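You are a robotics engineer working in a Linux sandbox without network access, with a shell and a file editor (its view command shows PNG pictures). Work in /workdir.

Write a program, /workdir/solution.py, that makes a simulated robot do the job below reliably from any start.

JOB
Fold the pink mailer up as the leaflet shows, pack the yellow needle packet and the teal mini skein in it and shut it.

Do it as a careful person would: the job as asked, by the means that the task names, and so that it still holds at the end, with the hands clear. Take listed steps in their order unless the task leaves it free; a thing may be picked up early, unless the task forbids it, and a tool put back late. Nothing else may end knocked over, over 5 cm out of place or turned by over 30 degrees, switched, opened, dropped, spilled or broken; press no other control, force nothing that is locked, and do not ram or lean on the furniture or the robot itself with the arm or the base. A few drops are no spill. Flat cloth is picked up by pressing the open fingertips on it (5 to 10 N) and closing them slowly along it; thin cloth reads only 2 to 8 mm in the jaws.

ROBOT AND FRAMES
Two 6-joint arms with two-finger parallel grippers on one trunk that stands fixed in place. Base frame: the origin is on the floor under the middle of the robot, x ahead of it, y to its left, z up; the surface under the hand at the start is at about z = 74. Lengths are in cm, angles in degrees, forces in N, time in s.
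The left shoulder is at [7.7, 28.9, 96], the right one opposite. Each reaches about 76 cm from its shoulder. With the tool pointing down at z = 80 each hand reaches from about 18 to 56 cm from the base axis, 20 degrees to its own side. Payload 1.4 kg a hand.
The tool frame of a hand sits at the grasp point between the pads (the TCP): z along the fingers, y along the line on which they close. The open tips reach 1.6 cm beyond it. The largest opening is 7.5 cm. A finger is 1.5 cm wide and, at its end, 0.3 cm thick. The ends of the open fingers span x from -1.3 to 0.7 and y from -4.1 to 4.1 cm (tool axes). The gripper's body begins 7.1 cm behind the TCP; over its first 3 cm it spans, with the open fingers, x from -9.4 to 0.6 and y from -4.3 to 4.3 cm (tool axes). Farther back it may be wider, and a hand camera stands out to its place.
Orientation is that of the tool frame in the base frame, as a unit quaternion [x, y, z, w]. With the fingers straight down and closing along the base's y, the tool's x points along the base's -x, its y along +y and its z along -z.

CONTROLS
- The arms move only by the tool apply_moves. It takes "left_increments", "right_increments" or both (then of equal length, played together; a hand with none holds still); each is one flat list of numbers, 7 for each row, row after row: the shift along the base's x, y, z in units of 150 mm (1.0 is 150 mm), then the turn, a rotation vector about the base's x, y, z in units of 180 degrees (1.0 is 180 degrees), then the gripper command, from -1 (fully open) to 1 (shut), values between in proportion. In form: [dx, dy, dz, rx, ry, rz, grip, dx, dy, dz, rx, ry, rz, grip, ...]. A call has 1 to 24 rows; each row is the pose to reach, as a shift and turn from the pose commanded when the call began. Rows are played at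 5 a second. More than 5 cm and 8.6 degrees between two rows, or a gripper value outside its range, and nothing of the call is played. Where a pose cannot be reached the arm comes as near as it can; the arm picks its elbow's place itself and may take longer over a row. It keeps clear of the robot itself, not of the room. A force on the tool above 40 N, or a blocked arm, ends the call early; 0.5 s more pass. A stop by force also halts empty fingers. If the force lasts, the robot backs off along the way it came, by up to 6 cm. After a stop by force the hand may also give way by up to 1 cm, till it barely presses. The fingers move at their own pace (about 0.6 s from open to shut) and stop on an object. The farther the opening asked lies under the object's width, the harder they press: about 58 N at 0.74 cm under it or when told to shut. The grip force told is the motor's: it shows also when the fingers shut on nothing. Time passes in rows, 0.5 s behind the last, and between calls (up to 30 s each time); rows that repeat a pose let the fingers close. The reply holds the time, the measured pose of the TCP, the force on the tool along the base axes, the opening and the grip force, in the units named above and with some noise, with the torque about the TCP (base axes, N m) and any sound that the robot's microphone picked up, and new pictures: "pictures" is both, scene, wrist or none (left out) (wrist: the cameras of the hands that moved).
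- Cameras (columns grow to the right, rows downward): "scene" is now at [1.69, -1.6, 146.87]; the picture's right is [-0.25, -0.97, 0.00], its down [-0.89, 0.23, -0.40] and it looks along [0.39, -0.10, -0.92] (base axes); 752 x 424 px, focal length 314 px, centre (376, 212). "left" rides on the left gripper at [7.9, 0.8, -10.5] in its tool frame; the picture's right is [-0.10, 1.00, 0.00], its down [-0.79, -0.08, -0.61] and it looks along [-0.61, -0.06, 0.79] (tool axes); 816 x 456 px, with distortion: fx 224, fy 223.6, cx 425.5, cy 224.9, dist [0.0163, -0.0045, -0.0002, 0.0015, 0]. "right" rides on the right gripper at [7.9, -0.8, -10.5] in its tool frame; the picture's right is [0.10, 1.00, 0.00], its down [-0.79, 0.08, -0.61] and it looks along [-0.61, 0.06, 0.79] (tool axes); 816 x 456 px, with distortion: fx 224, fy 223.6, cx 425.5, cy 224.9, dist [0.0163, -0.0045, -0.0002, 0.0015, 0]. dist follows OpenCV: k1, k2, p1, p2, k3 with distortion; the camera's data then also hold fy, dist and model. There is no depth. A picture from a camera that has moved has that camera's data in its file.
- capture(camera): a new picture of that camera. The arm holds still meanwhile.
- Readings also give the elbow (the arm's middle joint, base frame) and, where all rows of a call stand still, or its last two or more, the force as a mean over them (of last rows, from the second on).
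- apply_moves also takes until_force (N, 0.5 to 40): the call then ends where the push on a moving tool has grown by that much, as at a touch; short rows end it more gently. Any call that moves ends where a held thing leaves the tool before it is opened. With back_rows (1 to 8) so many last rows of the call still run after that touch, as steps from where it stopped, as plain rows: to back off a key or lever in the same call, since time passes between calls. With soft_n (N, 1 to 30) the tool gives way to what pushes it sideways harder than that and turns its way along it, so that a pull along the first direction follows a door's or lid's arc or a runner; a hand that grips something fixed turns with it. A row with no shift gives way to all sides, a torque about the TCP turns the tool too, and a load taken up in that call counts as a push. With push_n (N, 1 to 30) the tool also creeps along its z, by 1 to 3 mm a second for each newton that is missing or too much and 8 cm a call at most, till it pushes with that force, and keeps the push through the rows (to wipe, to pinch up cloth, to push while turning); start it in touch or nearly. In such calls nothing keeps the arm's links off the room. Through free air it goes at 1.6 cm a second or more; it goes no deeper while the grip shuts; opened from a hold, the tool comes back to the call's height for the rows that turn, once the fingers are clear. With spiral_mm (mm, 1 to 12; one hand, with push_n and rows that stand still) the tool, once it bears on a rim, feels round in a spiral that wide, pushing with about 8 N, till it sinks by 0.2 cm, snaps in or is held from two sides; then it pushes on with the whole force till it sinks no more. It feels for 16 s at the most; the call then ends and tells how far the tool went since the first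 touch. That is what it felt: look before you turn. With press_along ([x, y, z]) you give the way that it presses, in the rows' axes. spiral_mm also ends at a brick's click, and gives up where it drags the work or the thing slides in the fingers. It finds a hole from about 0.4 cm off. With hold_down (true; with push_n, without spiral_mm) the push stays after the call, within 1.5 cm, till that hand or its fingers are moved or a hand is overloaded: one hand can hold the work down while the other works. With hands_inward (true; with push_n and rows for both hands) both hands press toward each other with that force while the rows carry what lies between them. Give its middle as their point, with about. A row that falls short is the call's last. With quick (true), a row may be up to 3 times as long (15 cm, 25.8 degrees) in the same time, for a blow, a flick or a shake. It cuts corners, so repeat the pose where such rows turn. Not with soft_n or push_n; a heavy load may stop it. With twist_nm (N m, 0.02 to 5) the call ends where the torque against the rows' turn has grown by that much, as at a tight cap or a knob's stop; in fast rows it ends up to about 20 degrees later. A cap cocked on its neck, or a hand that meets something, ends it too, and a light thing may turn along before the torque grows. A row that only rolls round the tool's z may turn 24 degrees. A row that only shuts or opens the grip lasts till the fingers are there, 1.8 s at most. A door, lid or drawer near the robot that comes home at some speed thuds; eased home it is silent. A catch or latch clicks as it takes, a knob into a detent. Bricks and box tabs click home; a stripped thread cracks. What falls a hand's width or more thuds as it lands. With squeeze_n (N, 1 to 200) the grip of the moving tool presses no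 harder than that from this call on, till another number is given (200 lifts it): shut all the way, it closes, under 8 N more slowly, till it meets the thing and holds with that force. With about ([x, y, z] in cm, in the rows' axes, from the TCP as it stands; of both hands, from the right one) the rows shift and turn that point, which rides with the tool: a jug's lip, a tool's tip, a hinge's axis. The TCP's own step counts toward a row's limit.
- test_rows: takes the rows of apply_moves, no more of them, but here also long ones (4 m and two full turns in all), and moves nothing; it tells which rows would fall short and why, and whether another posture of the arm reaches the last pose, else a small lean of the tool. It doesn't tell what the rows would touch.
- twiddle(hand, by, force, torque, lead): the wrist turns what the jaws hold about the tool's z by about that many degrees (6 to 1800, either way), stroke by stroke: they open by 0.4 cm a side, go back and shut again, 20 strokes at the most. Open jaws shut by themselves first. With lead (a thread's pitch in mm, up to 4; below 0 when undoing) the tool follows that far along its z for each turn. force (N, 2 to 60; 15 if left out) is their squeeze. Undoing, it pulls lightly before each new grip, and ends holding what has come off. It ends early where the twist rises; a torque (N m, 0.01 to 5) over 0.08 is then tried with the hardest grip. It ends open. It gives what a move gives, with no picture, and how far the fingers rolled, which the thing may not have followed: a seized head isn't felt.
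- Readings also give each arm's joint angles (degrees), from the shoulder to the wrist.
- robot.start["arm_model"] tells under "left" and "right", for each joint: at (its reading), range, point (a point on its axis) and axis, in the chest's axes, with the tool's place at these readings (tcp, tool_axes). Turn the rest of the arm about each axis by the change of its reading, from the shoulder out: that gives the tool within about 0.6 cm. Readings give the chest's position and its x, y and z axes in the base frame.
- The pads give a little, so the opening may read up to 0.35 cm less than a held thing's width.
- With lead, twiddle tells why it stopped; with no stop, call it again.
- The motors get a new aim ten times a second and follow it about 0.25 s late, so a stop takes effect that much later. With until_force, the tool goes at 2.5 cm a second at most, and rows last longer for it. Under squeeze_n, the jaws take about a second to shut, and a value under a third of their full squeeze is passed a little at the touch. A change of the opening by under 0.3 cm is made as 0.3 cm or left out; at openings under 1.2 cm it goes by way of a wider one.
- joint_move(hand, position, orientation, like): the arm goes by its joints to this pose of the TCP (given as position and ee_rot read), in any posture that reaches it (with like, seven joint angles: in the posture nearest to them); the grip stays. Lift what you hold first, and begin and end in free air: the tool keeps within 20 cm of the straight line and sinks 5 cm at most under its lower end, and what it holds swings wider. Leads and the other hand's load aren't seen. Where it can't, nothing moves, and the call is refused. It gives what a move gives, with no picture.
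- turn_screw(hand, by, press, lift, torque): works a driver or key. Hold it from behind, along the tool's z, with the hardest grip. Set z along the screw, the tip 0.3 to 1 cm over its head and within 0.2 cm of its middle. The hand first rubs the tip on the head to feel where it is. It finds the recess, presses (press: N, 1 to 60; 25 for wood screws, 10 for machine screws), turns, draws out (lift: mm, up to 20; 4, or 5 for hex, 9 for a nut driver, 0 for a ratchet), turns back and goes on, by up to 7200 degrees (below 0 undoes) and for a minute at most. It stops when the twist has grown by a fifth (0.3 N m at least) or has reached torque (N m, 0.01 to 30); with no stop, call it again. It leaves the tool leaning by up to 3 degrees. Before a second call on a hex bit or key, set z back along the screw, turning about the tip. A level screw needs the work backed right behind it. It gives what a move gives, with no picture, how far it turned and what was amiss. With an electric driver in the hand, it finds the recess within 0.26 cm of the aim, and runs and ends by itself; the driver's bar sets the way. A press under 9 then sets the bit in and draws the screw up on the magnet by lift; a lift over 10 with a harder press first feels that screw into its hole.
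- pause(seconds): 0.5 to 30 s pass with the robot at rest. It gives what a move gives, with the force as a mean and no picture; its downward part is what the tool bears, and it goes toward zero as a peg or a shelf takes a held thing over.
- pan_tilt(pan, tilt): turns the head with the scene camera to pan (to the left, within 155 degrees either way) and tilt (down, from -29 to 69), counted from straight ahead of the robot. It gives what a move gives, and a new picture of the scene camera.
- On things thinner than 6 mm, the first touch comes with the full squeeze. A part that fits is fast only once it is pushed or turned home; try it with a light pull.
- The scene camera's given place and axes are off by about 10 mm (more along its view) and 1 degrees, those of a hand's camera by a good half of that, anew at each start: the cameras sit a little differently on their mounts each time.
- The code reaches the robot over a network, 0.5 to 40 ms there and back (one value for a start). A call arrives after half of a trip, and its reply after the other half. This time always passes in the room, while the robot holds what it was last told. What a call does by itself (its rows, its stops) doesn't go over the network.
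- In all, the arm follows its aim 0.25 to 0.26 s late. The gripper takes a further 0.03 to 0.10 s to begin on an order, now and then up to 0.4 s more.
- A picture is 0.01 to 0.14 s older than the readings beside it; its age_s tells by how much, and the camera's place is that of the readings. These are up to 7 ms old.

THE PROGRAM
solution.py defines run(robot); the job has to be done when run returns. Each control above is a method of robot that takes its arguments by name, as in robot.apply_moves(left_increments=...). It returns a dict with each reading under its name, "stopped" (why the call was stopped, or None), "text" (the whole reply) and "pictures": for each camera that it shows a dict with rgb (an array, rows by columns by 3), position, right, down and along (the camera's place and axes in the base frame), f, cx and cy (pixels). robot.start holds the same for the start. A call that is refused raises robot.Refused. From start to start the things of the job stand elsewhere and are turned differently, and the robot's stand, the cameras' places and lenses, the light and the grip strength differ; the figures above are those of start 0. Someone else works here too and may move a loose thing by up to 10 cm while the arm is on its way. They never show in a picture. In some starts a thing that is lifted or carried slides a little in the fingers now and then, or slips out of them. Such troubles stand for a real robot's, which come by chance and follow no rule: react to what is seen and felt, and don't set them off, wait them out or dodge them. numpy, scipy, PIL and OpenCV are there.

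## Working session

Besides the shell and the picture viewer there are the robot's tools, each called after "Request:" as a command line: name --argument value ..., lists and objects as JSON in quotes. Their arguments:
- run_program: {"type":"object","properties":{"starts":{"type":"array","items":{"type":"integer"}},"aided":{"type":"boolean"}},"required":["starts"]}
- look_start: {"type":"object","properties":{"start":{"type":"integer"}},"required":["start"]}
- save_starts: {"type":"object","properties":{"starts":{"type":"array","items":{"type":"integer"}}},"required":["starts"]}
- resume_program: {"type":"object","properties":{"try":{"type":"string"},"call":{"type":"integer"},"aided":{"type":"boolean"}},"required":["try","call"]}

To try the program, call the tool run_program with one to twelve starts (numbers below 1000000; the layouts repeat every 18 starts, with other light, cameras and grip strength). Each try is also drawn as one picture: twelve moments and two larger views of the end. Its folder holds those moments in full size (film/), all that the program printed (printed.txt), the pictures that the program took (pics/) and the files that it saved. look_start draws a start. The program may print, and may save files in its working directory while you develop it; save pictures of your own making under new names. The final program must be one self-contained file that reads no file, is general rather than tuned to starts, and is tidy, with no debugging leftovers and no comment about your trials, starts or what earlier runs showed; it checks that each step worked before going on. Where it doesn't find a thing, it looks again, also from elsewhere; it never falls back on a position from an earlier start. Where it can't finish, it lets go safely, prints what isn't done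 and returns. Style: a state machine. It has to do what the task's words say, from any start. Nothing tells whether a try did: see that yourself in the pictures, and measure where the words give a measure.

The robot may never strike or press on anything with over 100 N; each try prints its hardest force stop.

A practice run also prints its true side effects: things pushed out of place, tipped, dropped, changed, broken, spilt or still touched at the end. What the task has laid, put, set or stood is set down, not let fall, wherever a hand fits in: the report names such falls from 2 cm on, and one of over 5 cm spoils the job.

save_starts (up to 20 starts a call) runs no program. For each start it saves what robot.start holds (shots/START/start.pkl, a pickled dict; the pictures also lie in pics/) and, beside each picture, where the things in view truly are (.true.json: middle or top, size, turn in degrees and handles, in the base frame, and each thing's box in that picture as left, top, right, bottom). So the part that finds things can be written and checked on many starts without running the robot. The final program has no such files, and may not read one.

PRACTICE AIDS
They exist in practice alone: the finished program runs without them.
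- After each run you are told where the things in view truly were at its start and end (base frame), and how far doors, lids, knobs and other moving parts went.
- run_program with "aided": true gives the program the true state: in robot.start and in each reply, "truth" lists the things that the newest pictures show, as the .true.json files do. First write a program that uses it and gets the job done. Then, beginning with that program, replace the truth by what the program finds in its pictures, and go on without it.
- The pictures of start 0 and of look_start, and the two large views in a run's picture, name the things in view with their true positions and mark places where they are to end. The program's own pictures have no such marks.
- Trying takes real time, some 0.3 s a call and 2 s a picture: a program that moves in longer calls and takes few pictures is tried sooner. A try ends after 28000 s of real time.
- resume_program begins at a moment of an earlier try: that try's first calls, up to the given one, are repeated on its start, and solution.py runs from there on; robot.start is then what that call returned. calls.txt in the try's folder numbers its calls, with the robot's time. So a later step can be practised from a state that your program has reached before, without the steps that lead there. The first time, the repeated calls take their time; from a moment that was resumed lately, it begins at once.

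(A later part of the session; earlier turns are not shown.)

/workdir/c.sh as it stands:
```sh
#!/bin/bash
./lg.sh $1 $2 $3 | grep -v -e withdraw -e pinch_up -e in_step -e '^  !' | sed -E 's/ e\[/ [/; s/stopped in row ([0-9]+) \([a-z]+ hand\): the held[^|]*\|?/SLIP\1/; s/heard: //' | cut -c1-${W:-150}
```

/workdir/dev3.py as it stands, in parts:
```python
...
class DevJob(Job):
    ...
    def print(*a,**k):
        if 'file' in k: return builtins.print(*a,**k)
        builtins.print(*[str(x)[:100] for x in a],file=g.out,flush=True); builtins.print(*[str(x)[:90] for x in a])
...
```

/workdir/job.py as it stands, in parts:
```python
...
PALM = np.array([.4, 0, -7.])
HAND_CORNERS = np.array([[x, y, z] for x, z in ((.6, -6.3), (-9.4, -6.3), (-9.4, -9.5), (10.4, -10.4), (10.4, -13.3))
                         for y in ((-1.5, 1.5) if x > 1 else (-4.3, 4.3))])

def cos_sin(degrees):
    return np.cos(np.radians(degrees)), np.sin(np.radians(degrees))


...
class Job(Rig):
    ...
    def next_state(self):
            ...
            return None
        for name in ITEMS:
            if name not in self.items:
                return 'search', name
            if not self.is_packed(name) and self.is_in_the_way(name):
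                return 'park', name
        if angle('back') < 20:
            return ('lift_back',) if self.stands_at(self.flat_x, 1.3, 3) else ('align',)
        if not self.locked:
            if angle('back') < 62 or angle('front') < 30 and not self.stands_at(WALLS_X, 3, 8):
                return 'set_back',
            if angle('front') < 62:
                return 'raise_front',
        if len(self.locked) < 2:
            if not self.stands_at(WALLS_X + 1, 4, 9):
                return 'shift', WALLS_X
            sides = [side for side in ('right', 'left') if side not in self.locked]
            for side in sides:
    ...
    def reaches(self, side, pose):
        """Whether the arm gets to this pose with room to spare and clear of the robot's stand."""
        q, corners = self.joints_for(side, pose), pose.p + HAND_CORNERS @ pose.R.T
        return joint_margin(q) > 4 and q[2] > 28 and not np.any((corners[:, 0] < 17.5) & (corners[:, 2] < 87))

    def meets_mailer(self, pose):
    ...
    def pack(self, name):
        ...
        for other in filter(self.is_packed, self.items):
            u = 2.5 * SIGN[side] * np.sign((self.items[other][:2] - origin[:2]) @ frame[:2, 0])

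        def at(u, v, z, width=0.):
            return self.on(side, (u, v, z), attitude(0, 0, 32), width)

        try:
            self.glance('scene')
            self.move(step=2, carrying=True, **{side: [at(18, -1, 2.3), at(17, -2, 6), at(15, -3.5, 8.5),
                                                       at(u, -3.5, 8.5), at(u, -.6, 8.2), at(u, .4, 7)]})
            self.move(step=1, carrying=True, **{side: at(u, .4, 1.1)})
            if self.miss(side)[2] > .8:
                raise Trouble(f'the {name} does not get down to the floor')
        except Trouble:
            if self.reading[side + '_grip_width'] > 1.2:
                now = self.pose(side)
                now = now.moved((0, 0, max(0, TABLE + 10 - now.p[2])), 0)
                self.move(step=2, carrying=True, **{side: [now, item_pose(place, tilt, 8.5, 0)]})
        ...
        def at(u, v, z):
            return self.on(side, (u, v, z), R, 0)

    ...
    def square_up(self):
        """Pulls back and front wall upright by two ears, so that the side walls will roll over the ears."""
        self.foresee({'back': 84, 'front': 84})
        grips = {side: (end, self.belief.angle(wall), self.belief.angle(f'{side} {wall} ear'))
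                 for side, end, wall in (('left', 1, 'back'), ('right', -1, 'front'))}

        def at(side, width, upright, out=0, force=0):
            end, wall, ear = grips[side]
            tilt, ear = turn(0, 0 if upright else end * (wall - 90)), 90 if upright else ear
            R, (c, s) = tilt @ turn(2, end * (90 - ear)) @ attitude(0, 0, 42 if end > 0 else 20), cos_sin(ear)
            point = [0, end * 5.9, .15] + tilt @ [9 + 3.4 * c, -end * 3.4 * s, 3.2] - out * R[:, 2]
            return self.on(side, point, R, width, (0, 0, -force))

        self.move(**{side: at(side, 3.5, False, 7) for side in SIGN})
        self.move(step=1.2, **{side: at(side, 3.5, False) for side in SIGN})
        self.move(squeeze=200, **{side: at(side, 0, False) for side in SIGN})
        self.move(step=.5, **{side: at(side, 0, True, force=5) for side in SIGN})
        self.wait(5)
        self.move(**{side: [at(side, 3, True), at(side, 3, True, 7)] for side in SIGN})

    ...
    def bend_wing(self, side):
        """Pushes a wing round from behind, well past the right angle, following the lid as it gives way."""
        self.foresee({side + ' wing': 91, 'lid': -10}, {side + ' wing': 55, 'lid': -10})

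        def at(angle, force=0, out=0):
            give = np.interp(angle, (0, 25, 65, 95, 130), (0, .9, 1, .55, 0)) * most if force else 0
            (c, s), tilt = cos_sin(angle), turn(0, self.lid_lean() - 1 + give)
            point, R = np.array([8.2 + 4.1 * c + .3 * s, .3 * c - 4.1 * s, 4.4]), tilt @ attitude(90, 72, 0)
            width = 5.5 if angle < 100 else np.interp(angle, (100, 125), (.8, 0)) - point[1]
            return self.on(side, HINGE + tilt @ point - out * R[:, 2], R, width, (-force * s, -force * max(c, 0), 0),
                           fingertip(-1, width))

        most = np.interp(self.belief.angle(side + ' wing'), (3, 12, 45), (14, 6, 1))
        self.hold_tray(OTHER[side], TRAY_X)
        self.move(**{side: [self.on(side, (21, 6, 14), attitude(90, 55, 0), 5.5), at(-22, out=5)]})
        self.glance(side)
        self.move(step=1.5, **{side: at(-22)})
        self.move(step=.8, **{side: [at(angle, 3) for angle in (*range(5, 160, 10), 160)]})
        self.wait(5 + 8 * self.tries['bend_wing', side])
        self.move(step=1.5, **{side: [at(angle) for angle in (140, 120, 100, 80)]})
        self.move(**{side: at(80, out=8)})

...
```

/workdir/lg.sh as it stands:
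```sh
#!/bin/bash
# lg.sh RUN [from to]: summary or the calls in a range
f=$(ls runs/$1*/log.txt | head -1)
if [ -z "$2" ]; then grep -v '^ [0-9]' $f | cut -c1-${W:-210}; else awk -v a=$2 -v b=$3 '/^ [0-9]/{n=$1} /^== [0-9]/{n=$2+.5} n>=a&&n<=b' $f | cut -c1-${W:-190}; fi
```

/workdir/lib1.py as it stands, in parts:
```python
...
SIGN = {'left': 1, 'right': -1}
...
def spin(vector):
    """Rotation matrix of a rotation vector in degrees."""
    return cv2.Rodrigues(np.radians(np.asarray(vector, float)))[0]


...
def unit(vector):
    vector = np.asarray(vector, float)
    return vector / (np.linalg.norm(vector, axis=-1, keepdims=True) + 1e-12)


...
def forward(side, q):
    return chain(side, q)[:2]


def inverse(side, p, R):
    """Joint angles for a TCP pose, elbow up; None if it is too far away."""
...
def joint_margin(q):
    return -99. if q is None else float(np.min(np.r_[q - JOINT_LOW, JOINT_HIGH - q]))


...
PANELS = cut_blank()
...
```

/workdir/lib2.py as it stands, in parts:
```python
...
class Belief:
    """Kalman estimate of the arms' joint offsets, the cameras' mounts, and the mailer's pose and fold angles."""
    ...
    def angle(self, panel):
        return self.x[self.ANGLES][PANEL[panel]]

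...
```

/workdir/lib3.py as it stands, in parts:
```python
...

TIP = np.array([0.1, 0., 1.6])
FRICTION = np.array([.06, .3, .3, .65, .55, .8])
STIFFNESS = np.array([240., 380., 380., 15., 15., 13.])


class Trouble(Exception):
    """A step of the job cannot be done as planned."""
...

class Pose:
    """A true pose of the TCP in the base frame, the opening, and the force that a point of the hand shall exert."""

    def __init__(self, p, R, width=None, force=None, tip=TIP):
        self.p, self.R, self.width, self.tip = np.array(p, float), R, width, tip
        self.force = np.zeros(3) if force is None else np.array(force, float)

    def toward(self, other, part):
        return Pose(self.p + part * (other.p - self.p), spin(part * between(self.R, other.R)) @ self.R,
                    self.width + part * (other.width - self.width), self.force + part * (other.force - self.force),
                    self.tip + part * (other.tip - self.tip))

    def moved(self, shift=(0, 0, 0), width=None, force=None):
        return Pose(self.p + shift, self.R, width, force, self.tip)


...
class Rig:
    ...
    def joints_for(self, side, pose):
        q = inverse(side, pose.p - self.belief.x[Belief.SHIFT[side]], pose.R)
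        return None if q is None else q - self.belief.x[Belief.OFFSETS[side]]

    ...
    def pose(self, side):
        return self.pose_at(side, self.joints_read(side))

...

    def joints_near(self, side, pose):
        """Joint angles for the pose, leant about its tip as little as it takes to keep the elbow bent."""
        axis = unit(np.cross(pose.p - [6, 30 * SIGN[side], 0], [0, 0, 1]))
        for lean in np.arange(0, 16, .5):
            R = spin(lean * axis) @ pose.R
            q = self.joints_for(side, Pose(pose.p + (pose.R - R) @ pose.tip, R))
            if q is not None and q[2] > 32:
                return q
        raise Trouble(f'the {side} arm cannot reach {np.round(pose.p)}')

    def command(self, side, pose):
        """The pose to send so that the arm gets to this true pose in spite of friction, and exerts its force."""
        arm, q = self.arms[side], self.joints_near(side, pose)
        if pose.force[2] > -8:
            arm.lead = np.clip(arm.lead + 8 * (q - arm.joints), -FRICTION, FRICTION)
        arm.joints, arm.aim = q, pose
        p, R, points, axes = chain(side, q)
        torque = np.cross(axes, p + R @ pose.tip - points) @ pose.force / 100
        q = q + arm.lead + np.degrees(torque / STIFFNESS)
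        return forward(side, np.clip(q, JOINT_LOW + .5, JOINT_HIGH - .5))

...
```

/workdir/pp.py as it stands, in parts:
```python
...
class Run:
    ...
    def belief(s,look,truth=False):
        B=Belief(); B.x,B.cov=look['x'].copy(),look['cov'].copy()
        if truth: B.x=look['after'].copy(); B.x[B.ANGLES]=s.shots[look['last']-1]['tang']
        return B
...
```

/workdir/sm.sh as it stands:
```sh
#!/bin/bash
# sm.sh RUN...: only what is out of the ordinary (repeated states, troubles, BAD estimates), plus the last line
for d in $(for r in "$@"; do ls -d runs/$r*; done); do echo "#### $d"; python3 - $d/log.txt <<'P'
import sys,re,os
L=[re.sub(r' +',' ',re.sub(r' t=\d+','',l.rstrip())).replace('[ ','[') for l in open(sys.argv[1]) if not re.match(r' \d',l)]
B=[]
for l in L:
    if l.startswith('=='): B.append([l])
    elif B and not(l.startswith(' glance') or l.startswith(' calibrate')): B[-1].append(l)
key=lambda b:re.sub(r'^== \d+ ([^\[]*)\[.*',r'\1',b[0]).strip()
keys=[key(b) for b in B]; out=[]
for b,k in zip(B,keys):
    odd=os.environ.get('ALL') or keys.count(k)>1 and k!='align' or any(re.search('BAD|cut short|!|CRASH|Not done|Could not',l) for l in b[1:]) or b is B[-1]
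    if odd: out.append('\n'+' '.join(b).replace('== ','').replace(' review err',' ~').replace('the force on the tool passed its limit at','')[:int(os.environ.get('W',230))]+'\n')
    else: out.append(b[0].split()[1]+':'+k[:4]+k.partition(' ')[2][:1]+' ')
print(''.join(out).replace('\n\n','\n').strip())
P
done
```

```bash
cd /workdir; W=260 ./sm.sh 083
```

```text
#### runs/083_start30
0:expl 5:cali 49:parks 65:alig 78:alig 91:alig 104:lift 134:set_ 151:rais 187:foldr 213:foldl 238:squa 250:rollr 303:rolll 351:bend 375:bendr 398:bendl 
421 pack skein [35. 1. -89.] front=90 back=89 lid=-8 flap=63 RW=87 LW=91  ! 430 pack:16 left hand out of reach, approached as far as the arm can: row 13 (row 13: the arm would meet the robot's body; short by 1.3 cm and 0.0 degrees) pack skein was cut short: le
445 pack skein [35. 1. -89.] front=90 back=89 lid=-8 flap=63 RW=87 LW=91  BAD glance err[0.7 -0.8 0.2] RW=93/87  ! 454 pack:16 left hand out of reach, approached as far as the arm can: row 13 (row 13: the arm would meet the robot's body; short by 1.2 cm and 0.
469 pack skein [35. 1. -89.] front=90 back=89 lid=-8 flap=63 RW=87 LW=91  ~[0.7 -0.9 -0.2]
488 pack packet [35.3 0.8 -89. ] front=90 back=89 lid=-8 flap=63 RW=87 LW=91 pack packet was cut short: stopped in row 11 (right hand): the held thing left the tool; the commanded pose is now the measured  BAD ~[0.7 -0.9 -0.1] LW=98/91
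507 pack packet [35.3 0.8 -89. ] front=90 back=89 lid=-8 flap=63 RW=87 LW=91  BAD glance err[0.7 -0.9 -0.1] LW=98/91  ~[0.7 -0.9 -0.1]
525 shut [35.4 0.9 -89. ] front=90 back=89 lid=-8 flap=63 RW=87 LW=91  BAD ~[0.7 -0.8 0.1] lid=95/91 flap=83/88 Done: the mailer is folded, packed and shut.
end 543 [35.3 0.7 -90. ] base=0 front=89 back=91 lid=91 flap=88 RFE=90 RBE=90 RO=90 RT=90 RI=90 RW=89 LFE=90 LBE=90 LO=90 LT=90 LI=89 LW=91 cpu=26
#### runs/083_start32
0:expl 5:cali 49:parks 65:parkp 81:alig 94:alig 107:alig 120:lift 150:set_ 167:rais 200:foldr 225:foldl 249:squa 261:rollr 306:rolll 353:bend 377:bendr 400:bendl 423:packs 
441 pack packet [36. 0.3 -91. ] front=90 back=89 lid=-12 flap=64 RW=88 LW=92 pack packet was cut short: the packet is not in the jaws  ~[0.1 -0.3 0.4]
454 pack packet [36. 0.3 -91. ] front=90 back=89 lid=-12 flap=64 RW=88 LW=92  ~[0.1 -0.4 0.6] RW=90/88
472:shut 
end 487 [35.6 0.3 -92. ] base=0 front=89 back=91 lid=91 flap=88 RFE=90 RBE=90 RO=90 RT=90 RI=89 RW=89 LFE=90 LBE=90 LO=90 LT=90 LI=89 LW=91 cpu=24
#### runs/083_start33
0:expl 5:cali 49:parks 65:parkp 81:alig 94:alig 107:lift 136:set_ 153:rais 188:foldr 213:foldl 237:squa 249:rollr 296:rolll 343:bend 367:bendr 390:bendl 413:packs 431:packp 450:shut 
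end 465 [36.5 0.5 -88. ] base=0 front=89 back=91 lid=92 flap=88 RFE=90 RBE=90 RO=90 RT=90 RI=89 RW=89 LFE=90 LBE=90 LO=90 LT=90 LI=89 LW=90 cpu=23
#### runs/083_start34
0:expl 5:cali 49:parks 65:alig 78:alig 91:lift 121:set_ 138:rais 173:foldr 199:foldl 223:squa 235:rollr 285:rolll 332:bend 356:bendr 379:bendl 402:packs 
420 pack packet [35.8 0.2 -89. ] front=90 back=89 lid=-10 flap=62 RW=88 LW=90 pack packet was cut short: stopped in row 14 (right hand): the held thing left the tool; the commanded pose is now the measured  ~[0.5 -0. 0.4]
439 pack packet [35.8 0.2 -89. ] front=90 back=89 lid=-10 flap=62 RW=88 LW=90  ~[0.6 0.1 0.5]
457 shut [35.8 0.2 -89. ] front=90 back=89 lid=-10 flap=62 RW=88 LW=90  BAD ~[0.5 0.1 1.2] lid=86/91 flap=85/88 Done: the mailer is folded, packed and shut.
end 473 [35.5 0.1 -91. ] base=0 front=89 back=91 lid=91 flap=88 RFE=90 RBE=90 RO=90 RT=89 RI=90 RW=89 LFE=90 LBE=90 LO=90 LT=91 LI=89 LW=89 cpu=24
#### runs/083_start35
0:expl 5:cali 49:parks 65:alig 78:alig 91:lift 122:set_ 139:rais 175:foldr 200:foldl 225:squa 237:rollr 286:rolll 334:bend 358:bendr 381:bendl 404:packs 422:packp 440:shut 
end 458 [35.6 0.6 -91. ] base=0 front=89 back=91 lid=91 flap=88 RFE=90 RBE=90 RO=90 RT=90 RI=90 RW=89 LFE=90 LBE=90 LO=90 LT=91 LI=89 LW=92 cpu=22
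```

```bash
cd /workdir; W=200 ./lg.sh 083_start30 421 436 | grep -v withdraw; W=150 ./c.sh 083_start30 469 482; W=150 ./c.sh 083_start30 488 503;  W=150 ./c.sh 083_start34 420 435; cat > /tmp/a.py <<'E'
from pp import *
for n in ('083_start30','083_start34','083_start32'):
    r=Run(n); print(n); last=None
    for h in r.shots:
        t=[(t['centre'],t['yaw'],t.get('tilt'),t['n']) for k,t in h['items'].items() if 'packet' in k]
        if t and t[0][:2]!=last: print('  ',h['n'],h['tag'],t[0]); last=t[0][:2]
E
python3 - < /tmp/a.py
```

```text
== 421 pack skein [ 35.   1. -89.] front=90 back=89 lid=-8 flap=63 RW=87 LW=91 t=876
 422 take:6 L[-38. 2. 6.6] e[-0.3 -0.4 -0.4] f[1 1 1] w6.5 
 425 take:14 L[-37.7 1.9 0.5] e[0.1 -0.5 -0.3] f[0 0 1] w6.5 
 426 take:15 L[-37.6 2. 0.5] e[0.1 -0.4 -0.3] f[0 0 0] w3.6 
 427 take:19 L[-38. 2.7 2.4] e[-0.2 0.3 0.1] f[0 1 -1] w3.6 
 glance err[ 0.7 -0.9 0.3] 
  ! 430 pack:16 left hand out of reach, approached as far as the arm can: row 13 (row 13: the arm would meet the robot's body; short by 1.3 cm and 0.0 degrees)
 430 pack:16 L[-17.3 -1.4 4.8] e[-14.8 -1.8 -2.2] f[0 0 -1] w3.6 left hand out of reach, approached as far as the arm can: row 13 (row 
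 431 pack:25 L[-37.9 2.1 8.6] e[-0.2 -0.3 0.1] f[0 0 0] w3.6 
 432 set_down:1 L[-37.6 1.6 2.1] e[0.1 -0.8 -0.2] f[0 0 1] w3.6 
 433 set_down:2 L[-37.7 1.8 0.7] e[-0. -0.6 -0.1] f[1 1 1] w3.6 
 434 set_down:3 L[-37.8 1.9 0.7] e[-0.1 -0.5 -0.1] f[0 1 0] w6.5 
 435 set_down:4 L[-38.3 2.7 8.5] e[-0.6 0.3 0.5] f[0 1 -1] w6.5 
pack skein was cut short: left hand out of reach, approached as far as the arm can: row 13 (row 13: the arm would meet the rob
 436 back_off:6 L[-39. -0. 16.] e[-0.4 -0. 0.3] f[0 1 -1] w7.5 
== 469 pack skein [ 35.   1. -89.] front=90 back=89 lid=-8 flap=63 RW=87 LW=91 t=939
 470 take:6 L[-37.5 1.3 6.9] [0.3 -0.4 -0.1] f[1 0 1] w6.5 
 473 take:14 L[-37.8 1.3 0.6] [0.2 -0.4 -0.2] f[0 0 1] w6.5 
 474 take:15 L[-37.9 1.5 0.6] [0.1 -0.2 -0.2] f[0 -1 -1] w3.6 
 475 take:19 L[-38.1 2.2 2.4] [-0.1 0.5 0.1] f[0 0 0] w3.6 
 glance err[ 0.7 -0.9 0.1] 
 478 pack:16 L[-2.5 -0.5 8.1] [-0. -0.9 1.1] f[-1 -2 1] w3.5 
 479 pack:16 L[-2.7 0.4 6.9] [-0.2 0. -0.1] f[-2 -1 0] w3.5 
 480 pack:18 L[-2.8 0.1 1. ] [-0.3 -0.3 -0.1] f[-2 -2 5] w3.5 [35.3 0.8 -89. ] 
 481 pack:28 L[-2.7 0.1 0.9] [-0.2 -0.3 -0.2] f[0 0 1] w5.0 
 482 pack:29 L[-14. -3.4 12. ] [-0. 0.1 -0. ] f[1 1 0] w5.0 
== 488 pack packet [ 35.3   0.8 -89. ] front=90 back=89 lid=-8 flap=63 RW=87 LW=91 t=964
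 489 take:6 R[38.3 10.5 7. ] [0.3 0.1 -0. ] f[-1 -1 0] w6.4 
 492 take:14 R[38.5 10.1 0.6] [0. -0.3 -0.2] f[0 0 1] w6.4 
 493 take:15 R[38.5 10.3 0.5] [0. -0.1 -0.3] f[-1 -1 1] w2.3 
 494 take:19 R[38.5 10.8 2.3] [0. 0.4 0. ] f[0 0 -1] w2.3 
 glance err[ 0.7 -0.9 -0.1] 
 497 pack:16 R[21.1 0.7 2.3] [18.6 0.3 -4.7] f[-1 0 -1] w0.7 SLIP11
pack packet was cut short: SLIP11
 498 back_off:6 L[-21.1 -5.5 21.9] [-0. 0.3 0.1] f[1 -1 -2] w7.5 
 499 back_off:6 R[21.2 -1.8 9.7] [0.1 0.3 0.2] f[0 1 -1] w1.5 
 BAD review err[ 0.7 -0.9 -0.1] LW=98/91
== 420 pack packet [ 35.8   0.2 -89. ] front=90 back=89 lid=-10 flap=62 RW=88 LW=90 t=865
 421 take:6 R[45. 9.5 7. ] [-0.3 0.2 -0. ] f[0 -3 0] w6.5 
 424 take:14 R[45.7 9.3 0.5] [-0.1 -0. -0.3] f[0 0 0] w6.5 
 425 take:15 R[45.7 9.3 0.5] [-0.1 -0. -0.3] f[-1 0 3] w2.3 
 426 take:19 R[46. 9.8 2.4] [0.3 0.5 0.1] f[1 -1 -2] w2.3 
 glance err[0.5 0.1 0.5] 
 429 pack:16 R[20.2 -0.3 2.2] [17.7 -0.7 -4.8] f[0 0 -1] w0.0 SLIP14
pack packet was cut short: SLIP14
 430 back_off:6 L[-20.8 -5.2 21.7] [0.1 0.2 0.1] f[0 1 -1] w7.5 
 431 back_off:6 R[19.7 -2.6 9.7] [-0.3 0.2 0.2] f[0 1 -1] w1.5 
 review err[ 0.5 -0. 0.4] 
083_start30
   3 explore:5 ([46.4, -37.1, 74.8], 10.0, 0, 3)
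   496 glance:2 ([46.6, -37.2, 76.5], 11.0, 0, 496)
   505 review:3 ([39.8, -25.6, 74.8], 8.0, 0, 505)
   515 glance:2 ([40.0, -25.7, 76.6], 11.0, 0, 515)
   523 review:3 ([35.6, -2.2, 75.1], 1.0, 0, 523)
   541 review:3 ([35.3, -2.4, 75.1], 0.0, 0, 541)
083_start34
   3 explore:5 ([45.7, -45.0, 74.8], -60.0, 0, 3)
   428 glance:2 ([45.9, -45.1, 76.6], -61.0, 0, 428)
   437 review:3 ([38.7, -27.9, 74.8], -21.0, 0, 437)
   447 glance:2 ([38.9, -28.3, 76.7], -22.0, 0, 447)
   455 review:3 ([36.1, -2.4, 75.1], 2.0, 0, 455)
   471 review:3 ([35.7, -2.6, 75.1], 1.0, 0, 471)
083_start32
   3 explore:5 ([44.0, -29.4, 74.8], -24.0, 0, 3)
   79 review:3 ([37.0, -37.5, 74.8], -1.0, 0, 79)
   452 review:3 ([44.3, -34.0, 74.8], -1.0, 0, 452)
   462 glance:2 ([44.5, -34.1, 76.5], 0.0, 0, 462)
   470 review:3 ([36.1, -2.5, 75.1], 0.0, 0, 470)
   485 review:3 ([35.6, -2.7, 75.1], -1.0, 0, 485)
```

```bash
cd /workdir; ls runs/046*/ runs/047*/ | head -30; grep -n -i -E 'left the tool|slip' runs/04[678]*/{log,printed,calls}.txt 2>/dev/null | cut -c1-260 | tail; grep -n -E "pack|take|set_down" runs/0[5-8]*/log.txt | grep -i -E 'held|short' | cut -c1-170
```

```text
runs/046_start6/:
calls.txt
ck336.pkl
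ck355.pkl
ck368.pkl
ck377.pkl
film
film.pkl
film.png
pics
printed.txt
solution.py

runs/047_start6/:
calls.txt
ck366.pkl
ck379.pkl
ck388.pkl
film
film.pkl
film.png
pics
printed.txt
solution.py
runs/046_start6/printed.txt:23:   STOP 348 stopped in row 6 (right hand): the held thing left the tool; the commanded pose is now the measured one
runs/067_start1/log.txt:43:park packet was cut short: the packet is not in the jaws
runs/069_start1/log.txt:316:  ! 393 pack:12 right hand out of reach, approached as far as the arm can: row 4 (row 4: the arm would meet the robot's body; short by 0.4 cm 
runs/079_start20/log.txt:42:park packet was cut short: the packet is not in the jaws
runs/079_start29/log.txt:42:park packet was cut short: the packet is not in the jaws
runs/083_start30/log.txt:355:  ! 430 pack:16 left hand out of reach, approached as far as the arm can: row 13 (row 13: the arm would meet the robot's body; short by 1.3 c
runs/083_start30/log.txt:362:pack skein was cut short: left hand out of reach, approached as far as the arm can: row 13 (row 13: the arm would meet the rob
runs/083_start30/log.txt:376:  ! 454 pack:16 left hand out of reach, approached as far as the arm can: row 13 (row 13: the arm would meet the robot's body; short by 1.2 c
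runs/083_start30/log.txt:383:pack skein was cut short: left hand out of reach, approached as far as the arm can: row 13 (row 13: the arm would meet the rob
runs/083_start30/log.txt:411: 497 pack:16 R[21.1 0.7 2.3] e[18.6 0.3 -4.7] f[-1 0 -1] w0.7 stopped in row 11 (right hand): the held thing left the tool; the comm
runs/083_start30/log.txt:412:pack packet was cut short: stopped in row 11 (right hand): the held thing left the tool; the commanded pose is now the measured
runs/083_start32/log.txt:364:pack packet was cut short: the packet is not in the jaws
runs/083_start34/log.txt:352: 429 pack:16 R[20.2 -0.3 2.2] e[17.7 -0.7 -4.8] f[0 0 -1] w0.0 stopped in row 14 (right hand): the held thing left the tool; the comm
runs/083_start34/log.txt:353:pack packet was cut short: stopped in row 14 (right hand): the held thing left the tool; the commanded pose is now the measured
```

```bash
cd /workdir; sed -n 10,32p runs/046_start6/printed.txt | cut -c1-200; cat > /tmp/a.py <<'E'
from pp import *
np.set_printoptions(precision=2)
r=Run('083_start30')
for e in r.log:
    if e['n']==430:
        L=[l for l in r.looks if l['state']==('pack','skein')][0]; B=Belief(); B.x=L['after']
        for k,(side,p,R,w) in enumerate(e['rows']):
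            q=inverse(side,p-B.x[B.SHIFT[side]],R)-B.x[B.OFFSETS[side]]; P,Q=forward(side,q); c=P+HAND_CORNERS@Q.T; c0=p+HAND_CORNERS@R.T; i=c[:,0].argmin()
            print(k+1,p,'cmd corner',c[i],'true',c0[i])
E
python3 - < /tmp/a.py; grep -h -E '^  ! ' runs/0[6-8]*/log.txt | cut -c1-190 | sort -u | head -20
```

```text
325 w140 2.82 L [-5.1  2.  11.6] [-2 -2  1] R [ 2.8 -6.3  2.6] [ 0  0 12] [39.6, 0.3, 74.1] -89.0 0 back=90 front=90 LBE=90 LFE=90 LI=89 LW=142 LO=90 LT=90 lid=-10 RBE=90 RFE=90 RI=94 RW=91 RO=90 RT=8
326 w160 1.64 L [-4.3  3.7 11.2] [-1 -3  1] R [ 2.8 -6.3  2.6] [ 0  1 13] [39.6, 0.3, 74.1] -89.0 0 back=89 front=90 LBE=90 LFE=90 LI=89 LW=156 LO=90 LT=90 lid=-12 RBE=90 RFE=90 RI=94 RW=91 RO=90 RT=8
327 held L [-4.3  3.7 11.2] [-1 -2  2] R [ 2.8 -6.3  2.6] [ 1 -1 11] [39.6, 0.3, 74.1] -89.0 0 back=89 front=90 LBE=90 LFE=90 LI=89 LW=156 LO=90 LT=90 lid=-12 RBE=90 RFE=90 RI=94 RW=91 RO=90 RT=86 fla
328 back L [-9.1  0.2 11.7] [ 0 -2  0] R [ 2.8 -6.3  2.6] [ 2  0 12] [39.6, 0.3, 74.1] -89.0 0 back=89 front=90 LBE=90 LFE=90 LI=89 LW=93 LO=90 LT=90 lid=-10 RBE=90 RFE=90 RI=94 RW=91 RO=90 RT=86 flap
329 out L [-16.8   0.9  14.3] [ 1 -2  1] R [ 2.8 -6.3  2.6] [ 0  0 12] [39.6, 0.3, 74.1] -89.0 0 back=89 front=90 LBE=90 LFE=90 LI=89 LW=93 LO=90 LT=90 lid=-10 RBE=90 RFE=90 RI=94 RW=91 RO=90 RT=86 fl
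   look 363 [ 39.7    0.19 -90.01] [39.6, 0.3] -89.0
saved 336
   grip 3.47 12.9
340 carried L [-16.   -5.1   8.3] [ 0 -1 -1] R [19.2 -5.  13.9] [1 0 0] [39.6, 0.3, 74.1] -89.0 0 back=89 front=90 LBE=90 LFE=90 LI=89 LW=93 LO=90 LT=90 lid=-10 RBE=90 RFE=90 RI=94 RW=91 RO=90 RT=86 f
341 over L [-2.6  0.3  8.2] [-1  0  0] R [19.1 -5.  13.9] [0 0 0] [39.6, 0.3, 74.1] -89.0 0 back=89 front=90 LBE=90 LFE=90 LI=89 LW=93 LO=90 LT=90 lid=-10 RBE=90 RFE=90 RI=94 RW=91 RO=90 RT=86 flap=61
342 down L [-2.8  0.1  1. ] [ 0 -1  0] R [19.1 -5.  13.9] [ 0 -1  0] [39.6, 0.3, 74.1] -89.0 0 back=89 front=90 LBE=90 LFE=90 LI=89 LW=93 LO=90 LT=90 lid=-10 RBE=90 RFE=90 RI=94 RW=91 RO=90 RT=86 flap
343 opened L [-2.6  0.2  0.9] [-2  0  0] R [19.1 -5.  13.9] [0 0 0] [39.6, 0.3, 74.1] -89.0 0 back=89 front=90 LBE=90 LFE=90 LI=89 LW=92 LO=90 LT=90 lid=-10 RBE=90 RFE=90 RI=94 RW=91 RO=90 RT=86 flap=
   grip 2.33 12.1
   STOP 348 stopped in row 6 (right hand): the held thing left the tool; the commanded pose is now the measured one
348 carried L [-19.2  -5.2  13.9] [ 0 -1  0] R [38.4 -7.3  8.2] [1 0 0] [39.6, 0.3, 74.1] -89.0 0 back=89 front=90 LBE=90 LFE=90 LI=89 LW=91 LO=90 LT=90 lid=-10 RBE=90 RFE=90 RI=94 RW=91 RO=90 RT=86 f
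349 over L [-19.2  -5.2  13.9] [-1  0 -1] R [2.5 0.4 8.5] [ 1 -1  0] [39.6, 0.3, 74.1] -89.0 0 back=89 front=90 LBE=90 LFE=90 LI=89 LW=91 LO=90 LT=90 lid=-10 RBE=90 RFE=90 RI=94 RW=91 RO=90 RT=86 flap
350 down L [-19.2  -5.2  13.9] [ 0  0 -1] R [2.8 0.1 1. ] [1 0 1] [39.6, 0.3, 74.1] -89.0 0 back=89 front=90 LBE=90 LFE=90 LI=89 LW=91 LO=90 LT=90 lid=-10 RBE=90 RFE=90 RI=94 RW=91 RO=90 RT=86 flap=61
351 opened L [-19.2  -5.2  13.9] [0 0 1] R [2.8 0.2 0.9] [ 0 -1  1] [39.6, 0.3, 74.1] -89.0 0 back=89 front=90 LBE=90 LFE=90 LI=89 LW=91 LO=90 LT=90 lid=-10 RBE=90 RFE=90 RI=94 RW=91 RO=90 RT=86 flap=
   look 388 [ 39.53   0.36 -89.53] [39.6, 0.3] -89.0
saved 355
356 above flap L [-19.1  -4.8  13.9] [0 0 0] R [-0.2  4.6 22.5] [ 0 -2 -1] [39.6, 0.3, 74.1] -89.0 0 back=89 front=90 LBE=90 LFE=90 LI=89 LW=91 LO=90 LT=90 lid=-10 RBE=90 RFE=90 RI=94 RW=91 RO=90 RT=8
357 touch L [-19.1  -4.8  13.9] [0 0 0] R [ 0.1  4.5 20.4] [-1  2  0] [39.6, 0.3, 74.1] -89.0 0 back=89 front=90 LBE=90 LFE=90 LI=89 LW=91 LO=90 LT=90 lid=-8 RBE=90 RFE=90 RI=94 RW=91 RO=90 RT=86 flap
358 p-2/72 L [-19.1  -4.8  13.9] [0 0 0] R [ 0.3  1.8 19.2] [-2  1  0] [39.4, 0.1, 74.1] -90.0 0 back=91 front=90 LBE=90 LFE=90 LI=89 LW=91 LO=90 LT=90 lid=-1 RBE=90 RFE=90 RI=94 RW=91 RO=90 RT=86 fla
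1 [36.28 36.15 77.71] cmd corner [19.25 38.45 83.31] true [20.35 36.64 83.48]
2 [36.01 34.34 77.71] cmd corner [18.97 36.32 83.3 ] true [20.07 34.6  83.48]
3 [35.73 32.53 77.71] cmd corner [18.7  34.18 83.29] true [19.79 32.55 83.48]
4 [35.46 30.72 77.71] cmd corner [18.42 32.04 83.28] true [19.52 30.51 83.48]
5 [35.18 28.91 77.71] cmd corner [18.13 29.89 83.29] true [19.25 28.47 83.49]
6 [34.91 27.1  77.71] cmd corner [17.84 27.74 83.3 ] true [18.99 26.42 83.49]
7 [34.63 25.3  77.71] cmd corner [17.55 25.59 83.31] true [18.73 24.38 83.49]
8 [34.36 23.49 77.71] cmd corner [17.25 23.44 83.33] true [18.47 22.34 83.49]
9 [34.09 21.68 77.71] cmd corner [16.94 21.3  83.36] true [18.21 20.3  83.49]
10 [33.81 19.87 77.71] cmd corner [16.64 19.16 83.4 ] true [17.96 18.25 83.49]
11 [33.54 18.06 77.71] cmd corner [16.33 17.03 83.44] true [17.71 16.21 83.49]
12 [33.05 17.55 79.56] cmd corner [15.81 16.5  85.3 ] true [17.22 15.7  85.34]
13 [32.56 17.04 81.41] cmd corner [15.29 15.96 87.17] true [16.74 15.19 87.19]
14 [31.84 16.02 82.66] cmd corner [14.51 14.9  88.44] true [16.01 14.17 88.45]
15 [31.11 15.   83.91] cmd corner [13.74 13.84 89.72] true [15.28 13.16 89.7 ]
16 [31.15 13.22 83.91] cmd corner [13.72 12.   89.75] true [15.32 11.37 89.7 ]
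17 [31.19 11.43 83.91] cmd corner [13.71 10.17 89.78] true [15.36  9.59 89.7 ]
18 [31.23  9.65 83.91] cmd corner [13.7   8.34 89.81] true [15.4  7.8 89.7]
19 [31.26  7.86 83.91] cmd corner [13.7   6.52 89.84] true [15.44  6.02 89.7 ]
20 [31.3   6.08 83.91] cmd corner [13.69  4.7  89.86] true [15.48  4.23 89.7 ]
21 [31.34  4.29 83.91] cmd corner [13.69  2.89 89.89] true [15.52  2.45 89.7 ]
22 [31.38  2.51 83.91] cmd corner [13.69  1.08 89.91] true [15.56  0.66 89.7 ]
23 [32.83  2.54 83.76] cmd corner [15.18  1.14 89.75] true [17.01  0.69 89.55]
24 [34.28  2.57 83.61] cmd corner [16.66  1.19 89.58] true [18.46  0.72 89.39]
25 [35.28  2.59 82.41] cmd corner [17.69  1.22 88.37] true [19.45  0.75 88.19]
  ! 128 lift_back:19 right hand out of reach, approached as far as the arm can: row 18 (row
  ! 141 lift_back:19 right hand out of reach, approached as far as the arm can: row 17 (row
  ! 178 lift_back:19 right hand out of reach, approached as far as the arm can: row 17 (row
  ! 178 lift_back:19 right hand out of reach, approached as far as the arm can: row 17 (row 17: the arm would meet the other arm; short by 1.0 cm and 2.0 degrees)
  ! 190 lift_back:19 right hand out of reach, approached as far as the arm can: row 17 (row
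  ! 393 pack:12 right hand out of reach, approached as far as the arm can: row 4 (row 4: the arm would meet the robot's body; short by 0.4 cm and 1.0 degrees)
  ! 430 pack:16 left hand out of reach, approached as far as the arm can: row 13 (row 13: the arm would meet the robot's body; short by 1.3 cm and 0.0 degrees)
  ! 454 pack:16 left hand out of reach, approached as far as the arm can: row 13 (row 13: the arm would meet the robot's body; short by 1.2 cm and 0.0 degrees)
  ! 99 lift_back:19 right hand out of reach, approached as far as the arm can: row 18 (row
```

```bash
cd /workdir; cat > /tmp/a.py <<'E'
from pp import *
import collections
W=collections.defaultdict(list)
for d in sorted(glob.glob('runs/079_*')+glob.glob('runs/083_*')+glob.glob('runs/078_*')):
    r=Run(d[5:]); B=Belief(); B.x=r.looks[2]['after']
    for e in r.log:
        for side,p,R,w in e['rows']:
            q=inverse(side,p-B.x[B.SHIFT[side]],R)
            if q is None: continue
            q=q-B.x[B.OFFSETS[side]]; P,Q=forward(side,q); c=P+HAND_CORNERS@Q.T; m=np.maximum(c[:,0]-16.5,c[:,2]-89); i=m.argmin()
            if m[i]<1: W[e['tag']].append((round(m[i],1),d[9:],np.round(c[i],1).tolist()))
for k,v in W.items(): print(k,len(v),sorted(v)[:3])
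E
python3 - < /tmp/a.py
```

```text
pack:16 259 [(np.float64(-1.0), 'start30', [14.8, 17.9, 88.0]), (np.float64(-1.0), 'start30', [14.8, 18.0, 88.0]), (np.float64(-1.0), 'start30', [14.8, 18.0, 88.0])]
pack:29 52 [(np.float64(-0.4), 'start30', [15.6, 4.1, 88.6]), (np.float64(0.0), 'start30', [15.2, 4.2, 89.0]), (np.float64(-0.0), 'start30', [16.5, 1.2, 87.1])]
pack:25 12 [(np.float64(-0.5), 'start30', [16.0, 16.0, 87.5]), (np.float64(-0.5), 'start30', [16.0, 16.3, 87.4]), (np.float64(0.1), 'start30', [16.4, 21.3, 89.1])]
align:27 1 [(np.float64(0.6), 'start33', [17.1, 10.6, 88.6])]
align:28 1 [(np.float64(0.6), 'start33', [17.1, 10.6, 88.6])]
align:30 7 [(np.float64(0.6), 'start33', [17.1, 10.3, 87.9]), (np.float64(0.6), 'start33', [17.1, 10.3, 88.8]), (np.float64(0.6), 'start33', [17.1, 10.6, 88.7])]
```

```bash
cd /workdir
python3 - <<'E'
s=open('lib3.py').read()
s=s.replace("""TIP = np.array([0.1, 0., 1.6])
""","""TIP = np.array([0.1, 0., 1.6])
HAND_CORNERS = np.array([[x, y, z] for x, z in ((.6, -6.3), (-9.4, -6.3), (-9.4, -9.5), (10.4, -10.4), (10.4, -13.3))
                         for y in ((-1.5, 1.5) if x > 1 else (-4.3, 4.3))])
""")
s=s.replace('''class Pose:
''','''def clears_stand(side, q):
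    """Whether the hand keeps off the robot's own stand at these joint readings."""
    p, R = forward(side, q)
    x, _, z = (p + HAND_CORNERS @ R.T).T
    return np.all((x > 17) | (z > 89.5))


class Pose:
''')
old=s[s.index("    def joints_near"):s.index("    def command(")]
new='''    def joints_near(self, side, pose):
        """Joint angles for the pose, leant about its tip as little as it takes to stay in reach and off the stand."""
        axes = unit(np.cross(pose.p - [6, 30 * SIGN[side], 0], [0, 0, 1])), np.array([0, 1., 0])
        for lean, axis in itertools.product(np.arange(0, 16, .5), axes):
            R = spin(lean * axis) @ pose.R
            q = self.joints_for(side, Pose(pose.p + (pose.R - R) @ pose.tip, R))
            if q is not None and q[2] > 32 and clears_stand(side, q):
                return q
        raise Trouble(f'the {side} arm cannot reach {np.round(pose.p)}')

'''
s=s.replace(old,new)
open('lib3.py','w').write(s)

s=open('job.py').read()
s=s.replace(s[s.index("HAND_CORNERS = "):s.index("\n\ndef cos_sin")],"")
s=s.replace("""        q, corners = self.joints_for(side, pose), pose.p + HAND_CORNERS @ pose.R.T
        return joint_margin(q) > 4 and q[2] > 28 and not np.any((corners[:, 0] < 17.5) & (corners[:, 2] < 87))
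""","""        q = self.joints_for(side, pose)
        return joint_margin(q) > 4 and q[2] > 28 and clears_stand(side, q)
""")
s=s.replace("""[at(18, -1, 2.3), at(17, -2, 6), at(15, -3.5, 8.5),
                                                       at(u, -3.5, 8.5), at(u, -.6, 8.2), at(u, .4, 7)]""","""[at(18, 1, 2.3), at(17, 0, 6.5), at(14.5, -3.5, 8.7),
                                                       at(u, -3.5, 8.7), at(u, -.6, 8.2), at(u, .4, 7)]""")
s=s.replace("""        if not self.locked:
            if angle('back') < 62""","""        if all(angle(panel) < 45 for panel in PANELS if 'ear' in panel):
            if angle('back') < 62""")
s=s.replace("""(end, self.belief.angle(wall), self.belief.angle(f'{side} {wall} ear'))""","""(end, np.clip(self.belief.angle(wall), 71, 84), self.belief.angle(f'{side} {wall} ear'))""")
s=s.replace("(*range(5, 160, 10), 160)","(*range(5, 160, 10), 163)")
open('job.py','w').write(s)
E
cat dry.py | head -40; cat dry2.py | head -50
```

```text
# dry run with an ideal robot: reach, keep-out, crashes
import pickle,json,glob,sys
from job import *
np.set_printoptions(precision=1,suppress=True,linewidth=200)
class Fake:
    class Refused(Exception): pass
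    def __init__(s,st):
        s.start=st; s.r={k:v for k,v in st.items() if k.startswith(('left','right'))}; s.r.update(text='',stopped=None); s.n=0; s.rows=0
    def apply_moves(s,**a):
        s.n+=1
        for h in SIGN:
            if h+'_increments' in a:
                rows=np.reshape(a[h+'_increments'],(-1,7)); p,R=read_pose(s.r,h); assert len(rows)<=24
                s.r[h+'_position']=p+15*rows[-1,:3]; s.r[h+'_ee_rot']=Rot.from_matrix(spin(180*rows[-1,3:6])@R).as_quat(); s.r[h+'_grip_width']=max(2.3,(1-rows[-1,6])*3.75)
        s.rows+=len(rows)
        return dict(s.r,text='click click')
    def pause(s,**a): s.n+=1; return dict(s.r)
    pan_tilt=pause
class Dry(Job):
    def view(s,c): return None
    def glance(s,side): pass
    def explore(s):
        s.move_aside(); s.table=(PLAN_X>s.edge)&(PLAN_X<75)&(abs(PLAN_Y)<55); s.near_edge=s.edge; s.flat_x=s.fx; s.belief.place(*s.T['mailer'],1,1)
    def calibrate(s):
        s.belief.calibrate=lambda *a:True; Job.calibrate(s); s.items={n:np.array(s.T[n]) for n in ITEMS}
    def review(s):
        for k,v in s.outcomes[0].items():
            if not(k.endswith('wing') and s.belief.angle(k)>80): s.belief.expect(k,v,1)
    def miss(s,side): return np.zeros(3)
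    def load_on_other_finger(s,side): return 0
    def bear_down(s,side,pose,force): s.move(**{side:pose.moved(force=(0,0,-force))}); return 0
    def take(s,name,grasp):
        import job; p=s.items[name].copy(); job.find_item=lambda *a:p.copy(); s.belief.camera=lambda v:(0,0); return Job.take(s,name,grasp)
    def pack(s,name): Job.pack(s,name); s.items[name]=np.r_[s.belief.frame()[0][0],3 if name=='skein' else -3,0]
    def command(s,side,pose):
        q=s.joints_for(side,pose); c=pose.p+HAND_CORNERS@pose.R.T; low=c[c[:,2]<87]
        d=s.stat; 
        if q is not None:
            m=np.r_[q-JOINT_LOW,JOINT_HIGH-q]; d['margin']=min(d['margin'],(round(m.min()),side[0],int(m.argmin()))); d['elbow']=min(d['elbow'],round(q[2]))
        if len(low): d['x']=min(d['x'],round(low[:,0].min(),1))
# worst-case reach per state with wrist offsets: dry2.py [mailer x offset]
import sys,io,contextlib,collections
import job
from dry import *
W=collections.defaultdict(lambda:dict(elbow=(999,),margin=(99,),x=99))
dx=float(sys.argv[1]) if len(sys.argv)>1 else 1.2
class D2(Dry):
    def command(s,side,pose):
        q=s.joints_for(side,pose); d=W[s.cur]; f=sys._getframe(2); tag=f'{side[0]}:{f.f_code.co_name}:{f.f_lineno-f.f_code.co_firstlineno}'
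        if f.f_code.co_name=='move': f=f.f_back; tag=f'{side[0]}:{f.f_code.co_name}:{f.f_lineno-f.f_code.co_firstlineno}'
        c=pose.p+HAND_CORNERS@pose.R.T; low=c[c[:,2]<87]
        if len(low): d['x']=min(d['x'],round(low[:,0].min(),1))
        if q is None: d['elbow']=min(d['elbow'],(-1,tag)); s.arms[side].aim=pose; return s.arms[side].sent
        m=np.r_[q-JOINT_LOW,JOINT_HIGH-q]; d['margin']=min(d['margin'],(round(m.min()),int(m.argmin()),tag)); d['elbow']=min(d['elbow'],(round(q[2]),tag))
        return Job.command(s,side,pose)
    def step(s,state):
        s.cur=' '.join(map(str,state)); Job.step(s,state)
        if state[0] in('set_back','shift','bend_flap','bend_wing','align'): s.belief.x[Belief.POSE][0]+=dx*(state[0]!='align' or .5)
for off in ((8,0,0),(-8,0,0),(0,5,7),(0,-5,-7),(0,5,-7),(0,-5,7)):
    st=pickle.load(open('shots/0/start.pkl','rb')); g=D2(Fake(st)); g.T=dict(mailer=[38,3,-100],skein=[37,38,0],packet=[37,-38,0]); g.edge=18.5; g.fx=33.
    for side,sg in SIGN.items():
        p,_,points,axes=chain(side,inverse(side,np.array([35,10*sg,85.]),DOWN)); o=np.r_[0,0,0,off]
        g.belief.x[Belief.OFFSETS[side]]=o; g.belief.x[Belief.SHIFT[side]]=-np.radians(np.cross(axes,p-points)).T@o
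    with contextlib.redirect_stdout(io.StringIO()): g.run()
for k,d in W.items(): print(k,*[f'{a}={b}' for a,b in d.items()])
```

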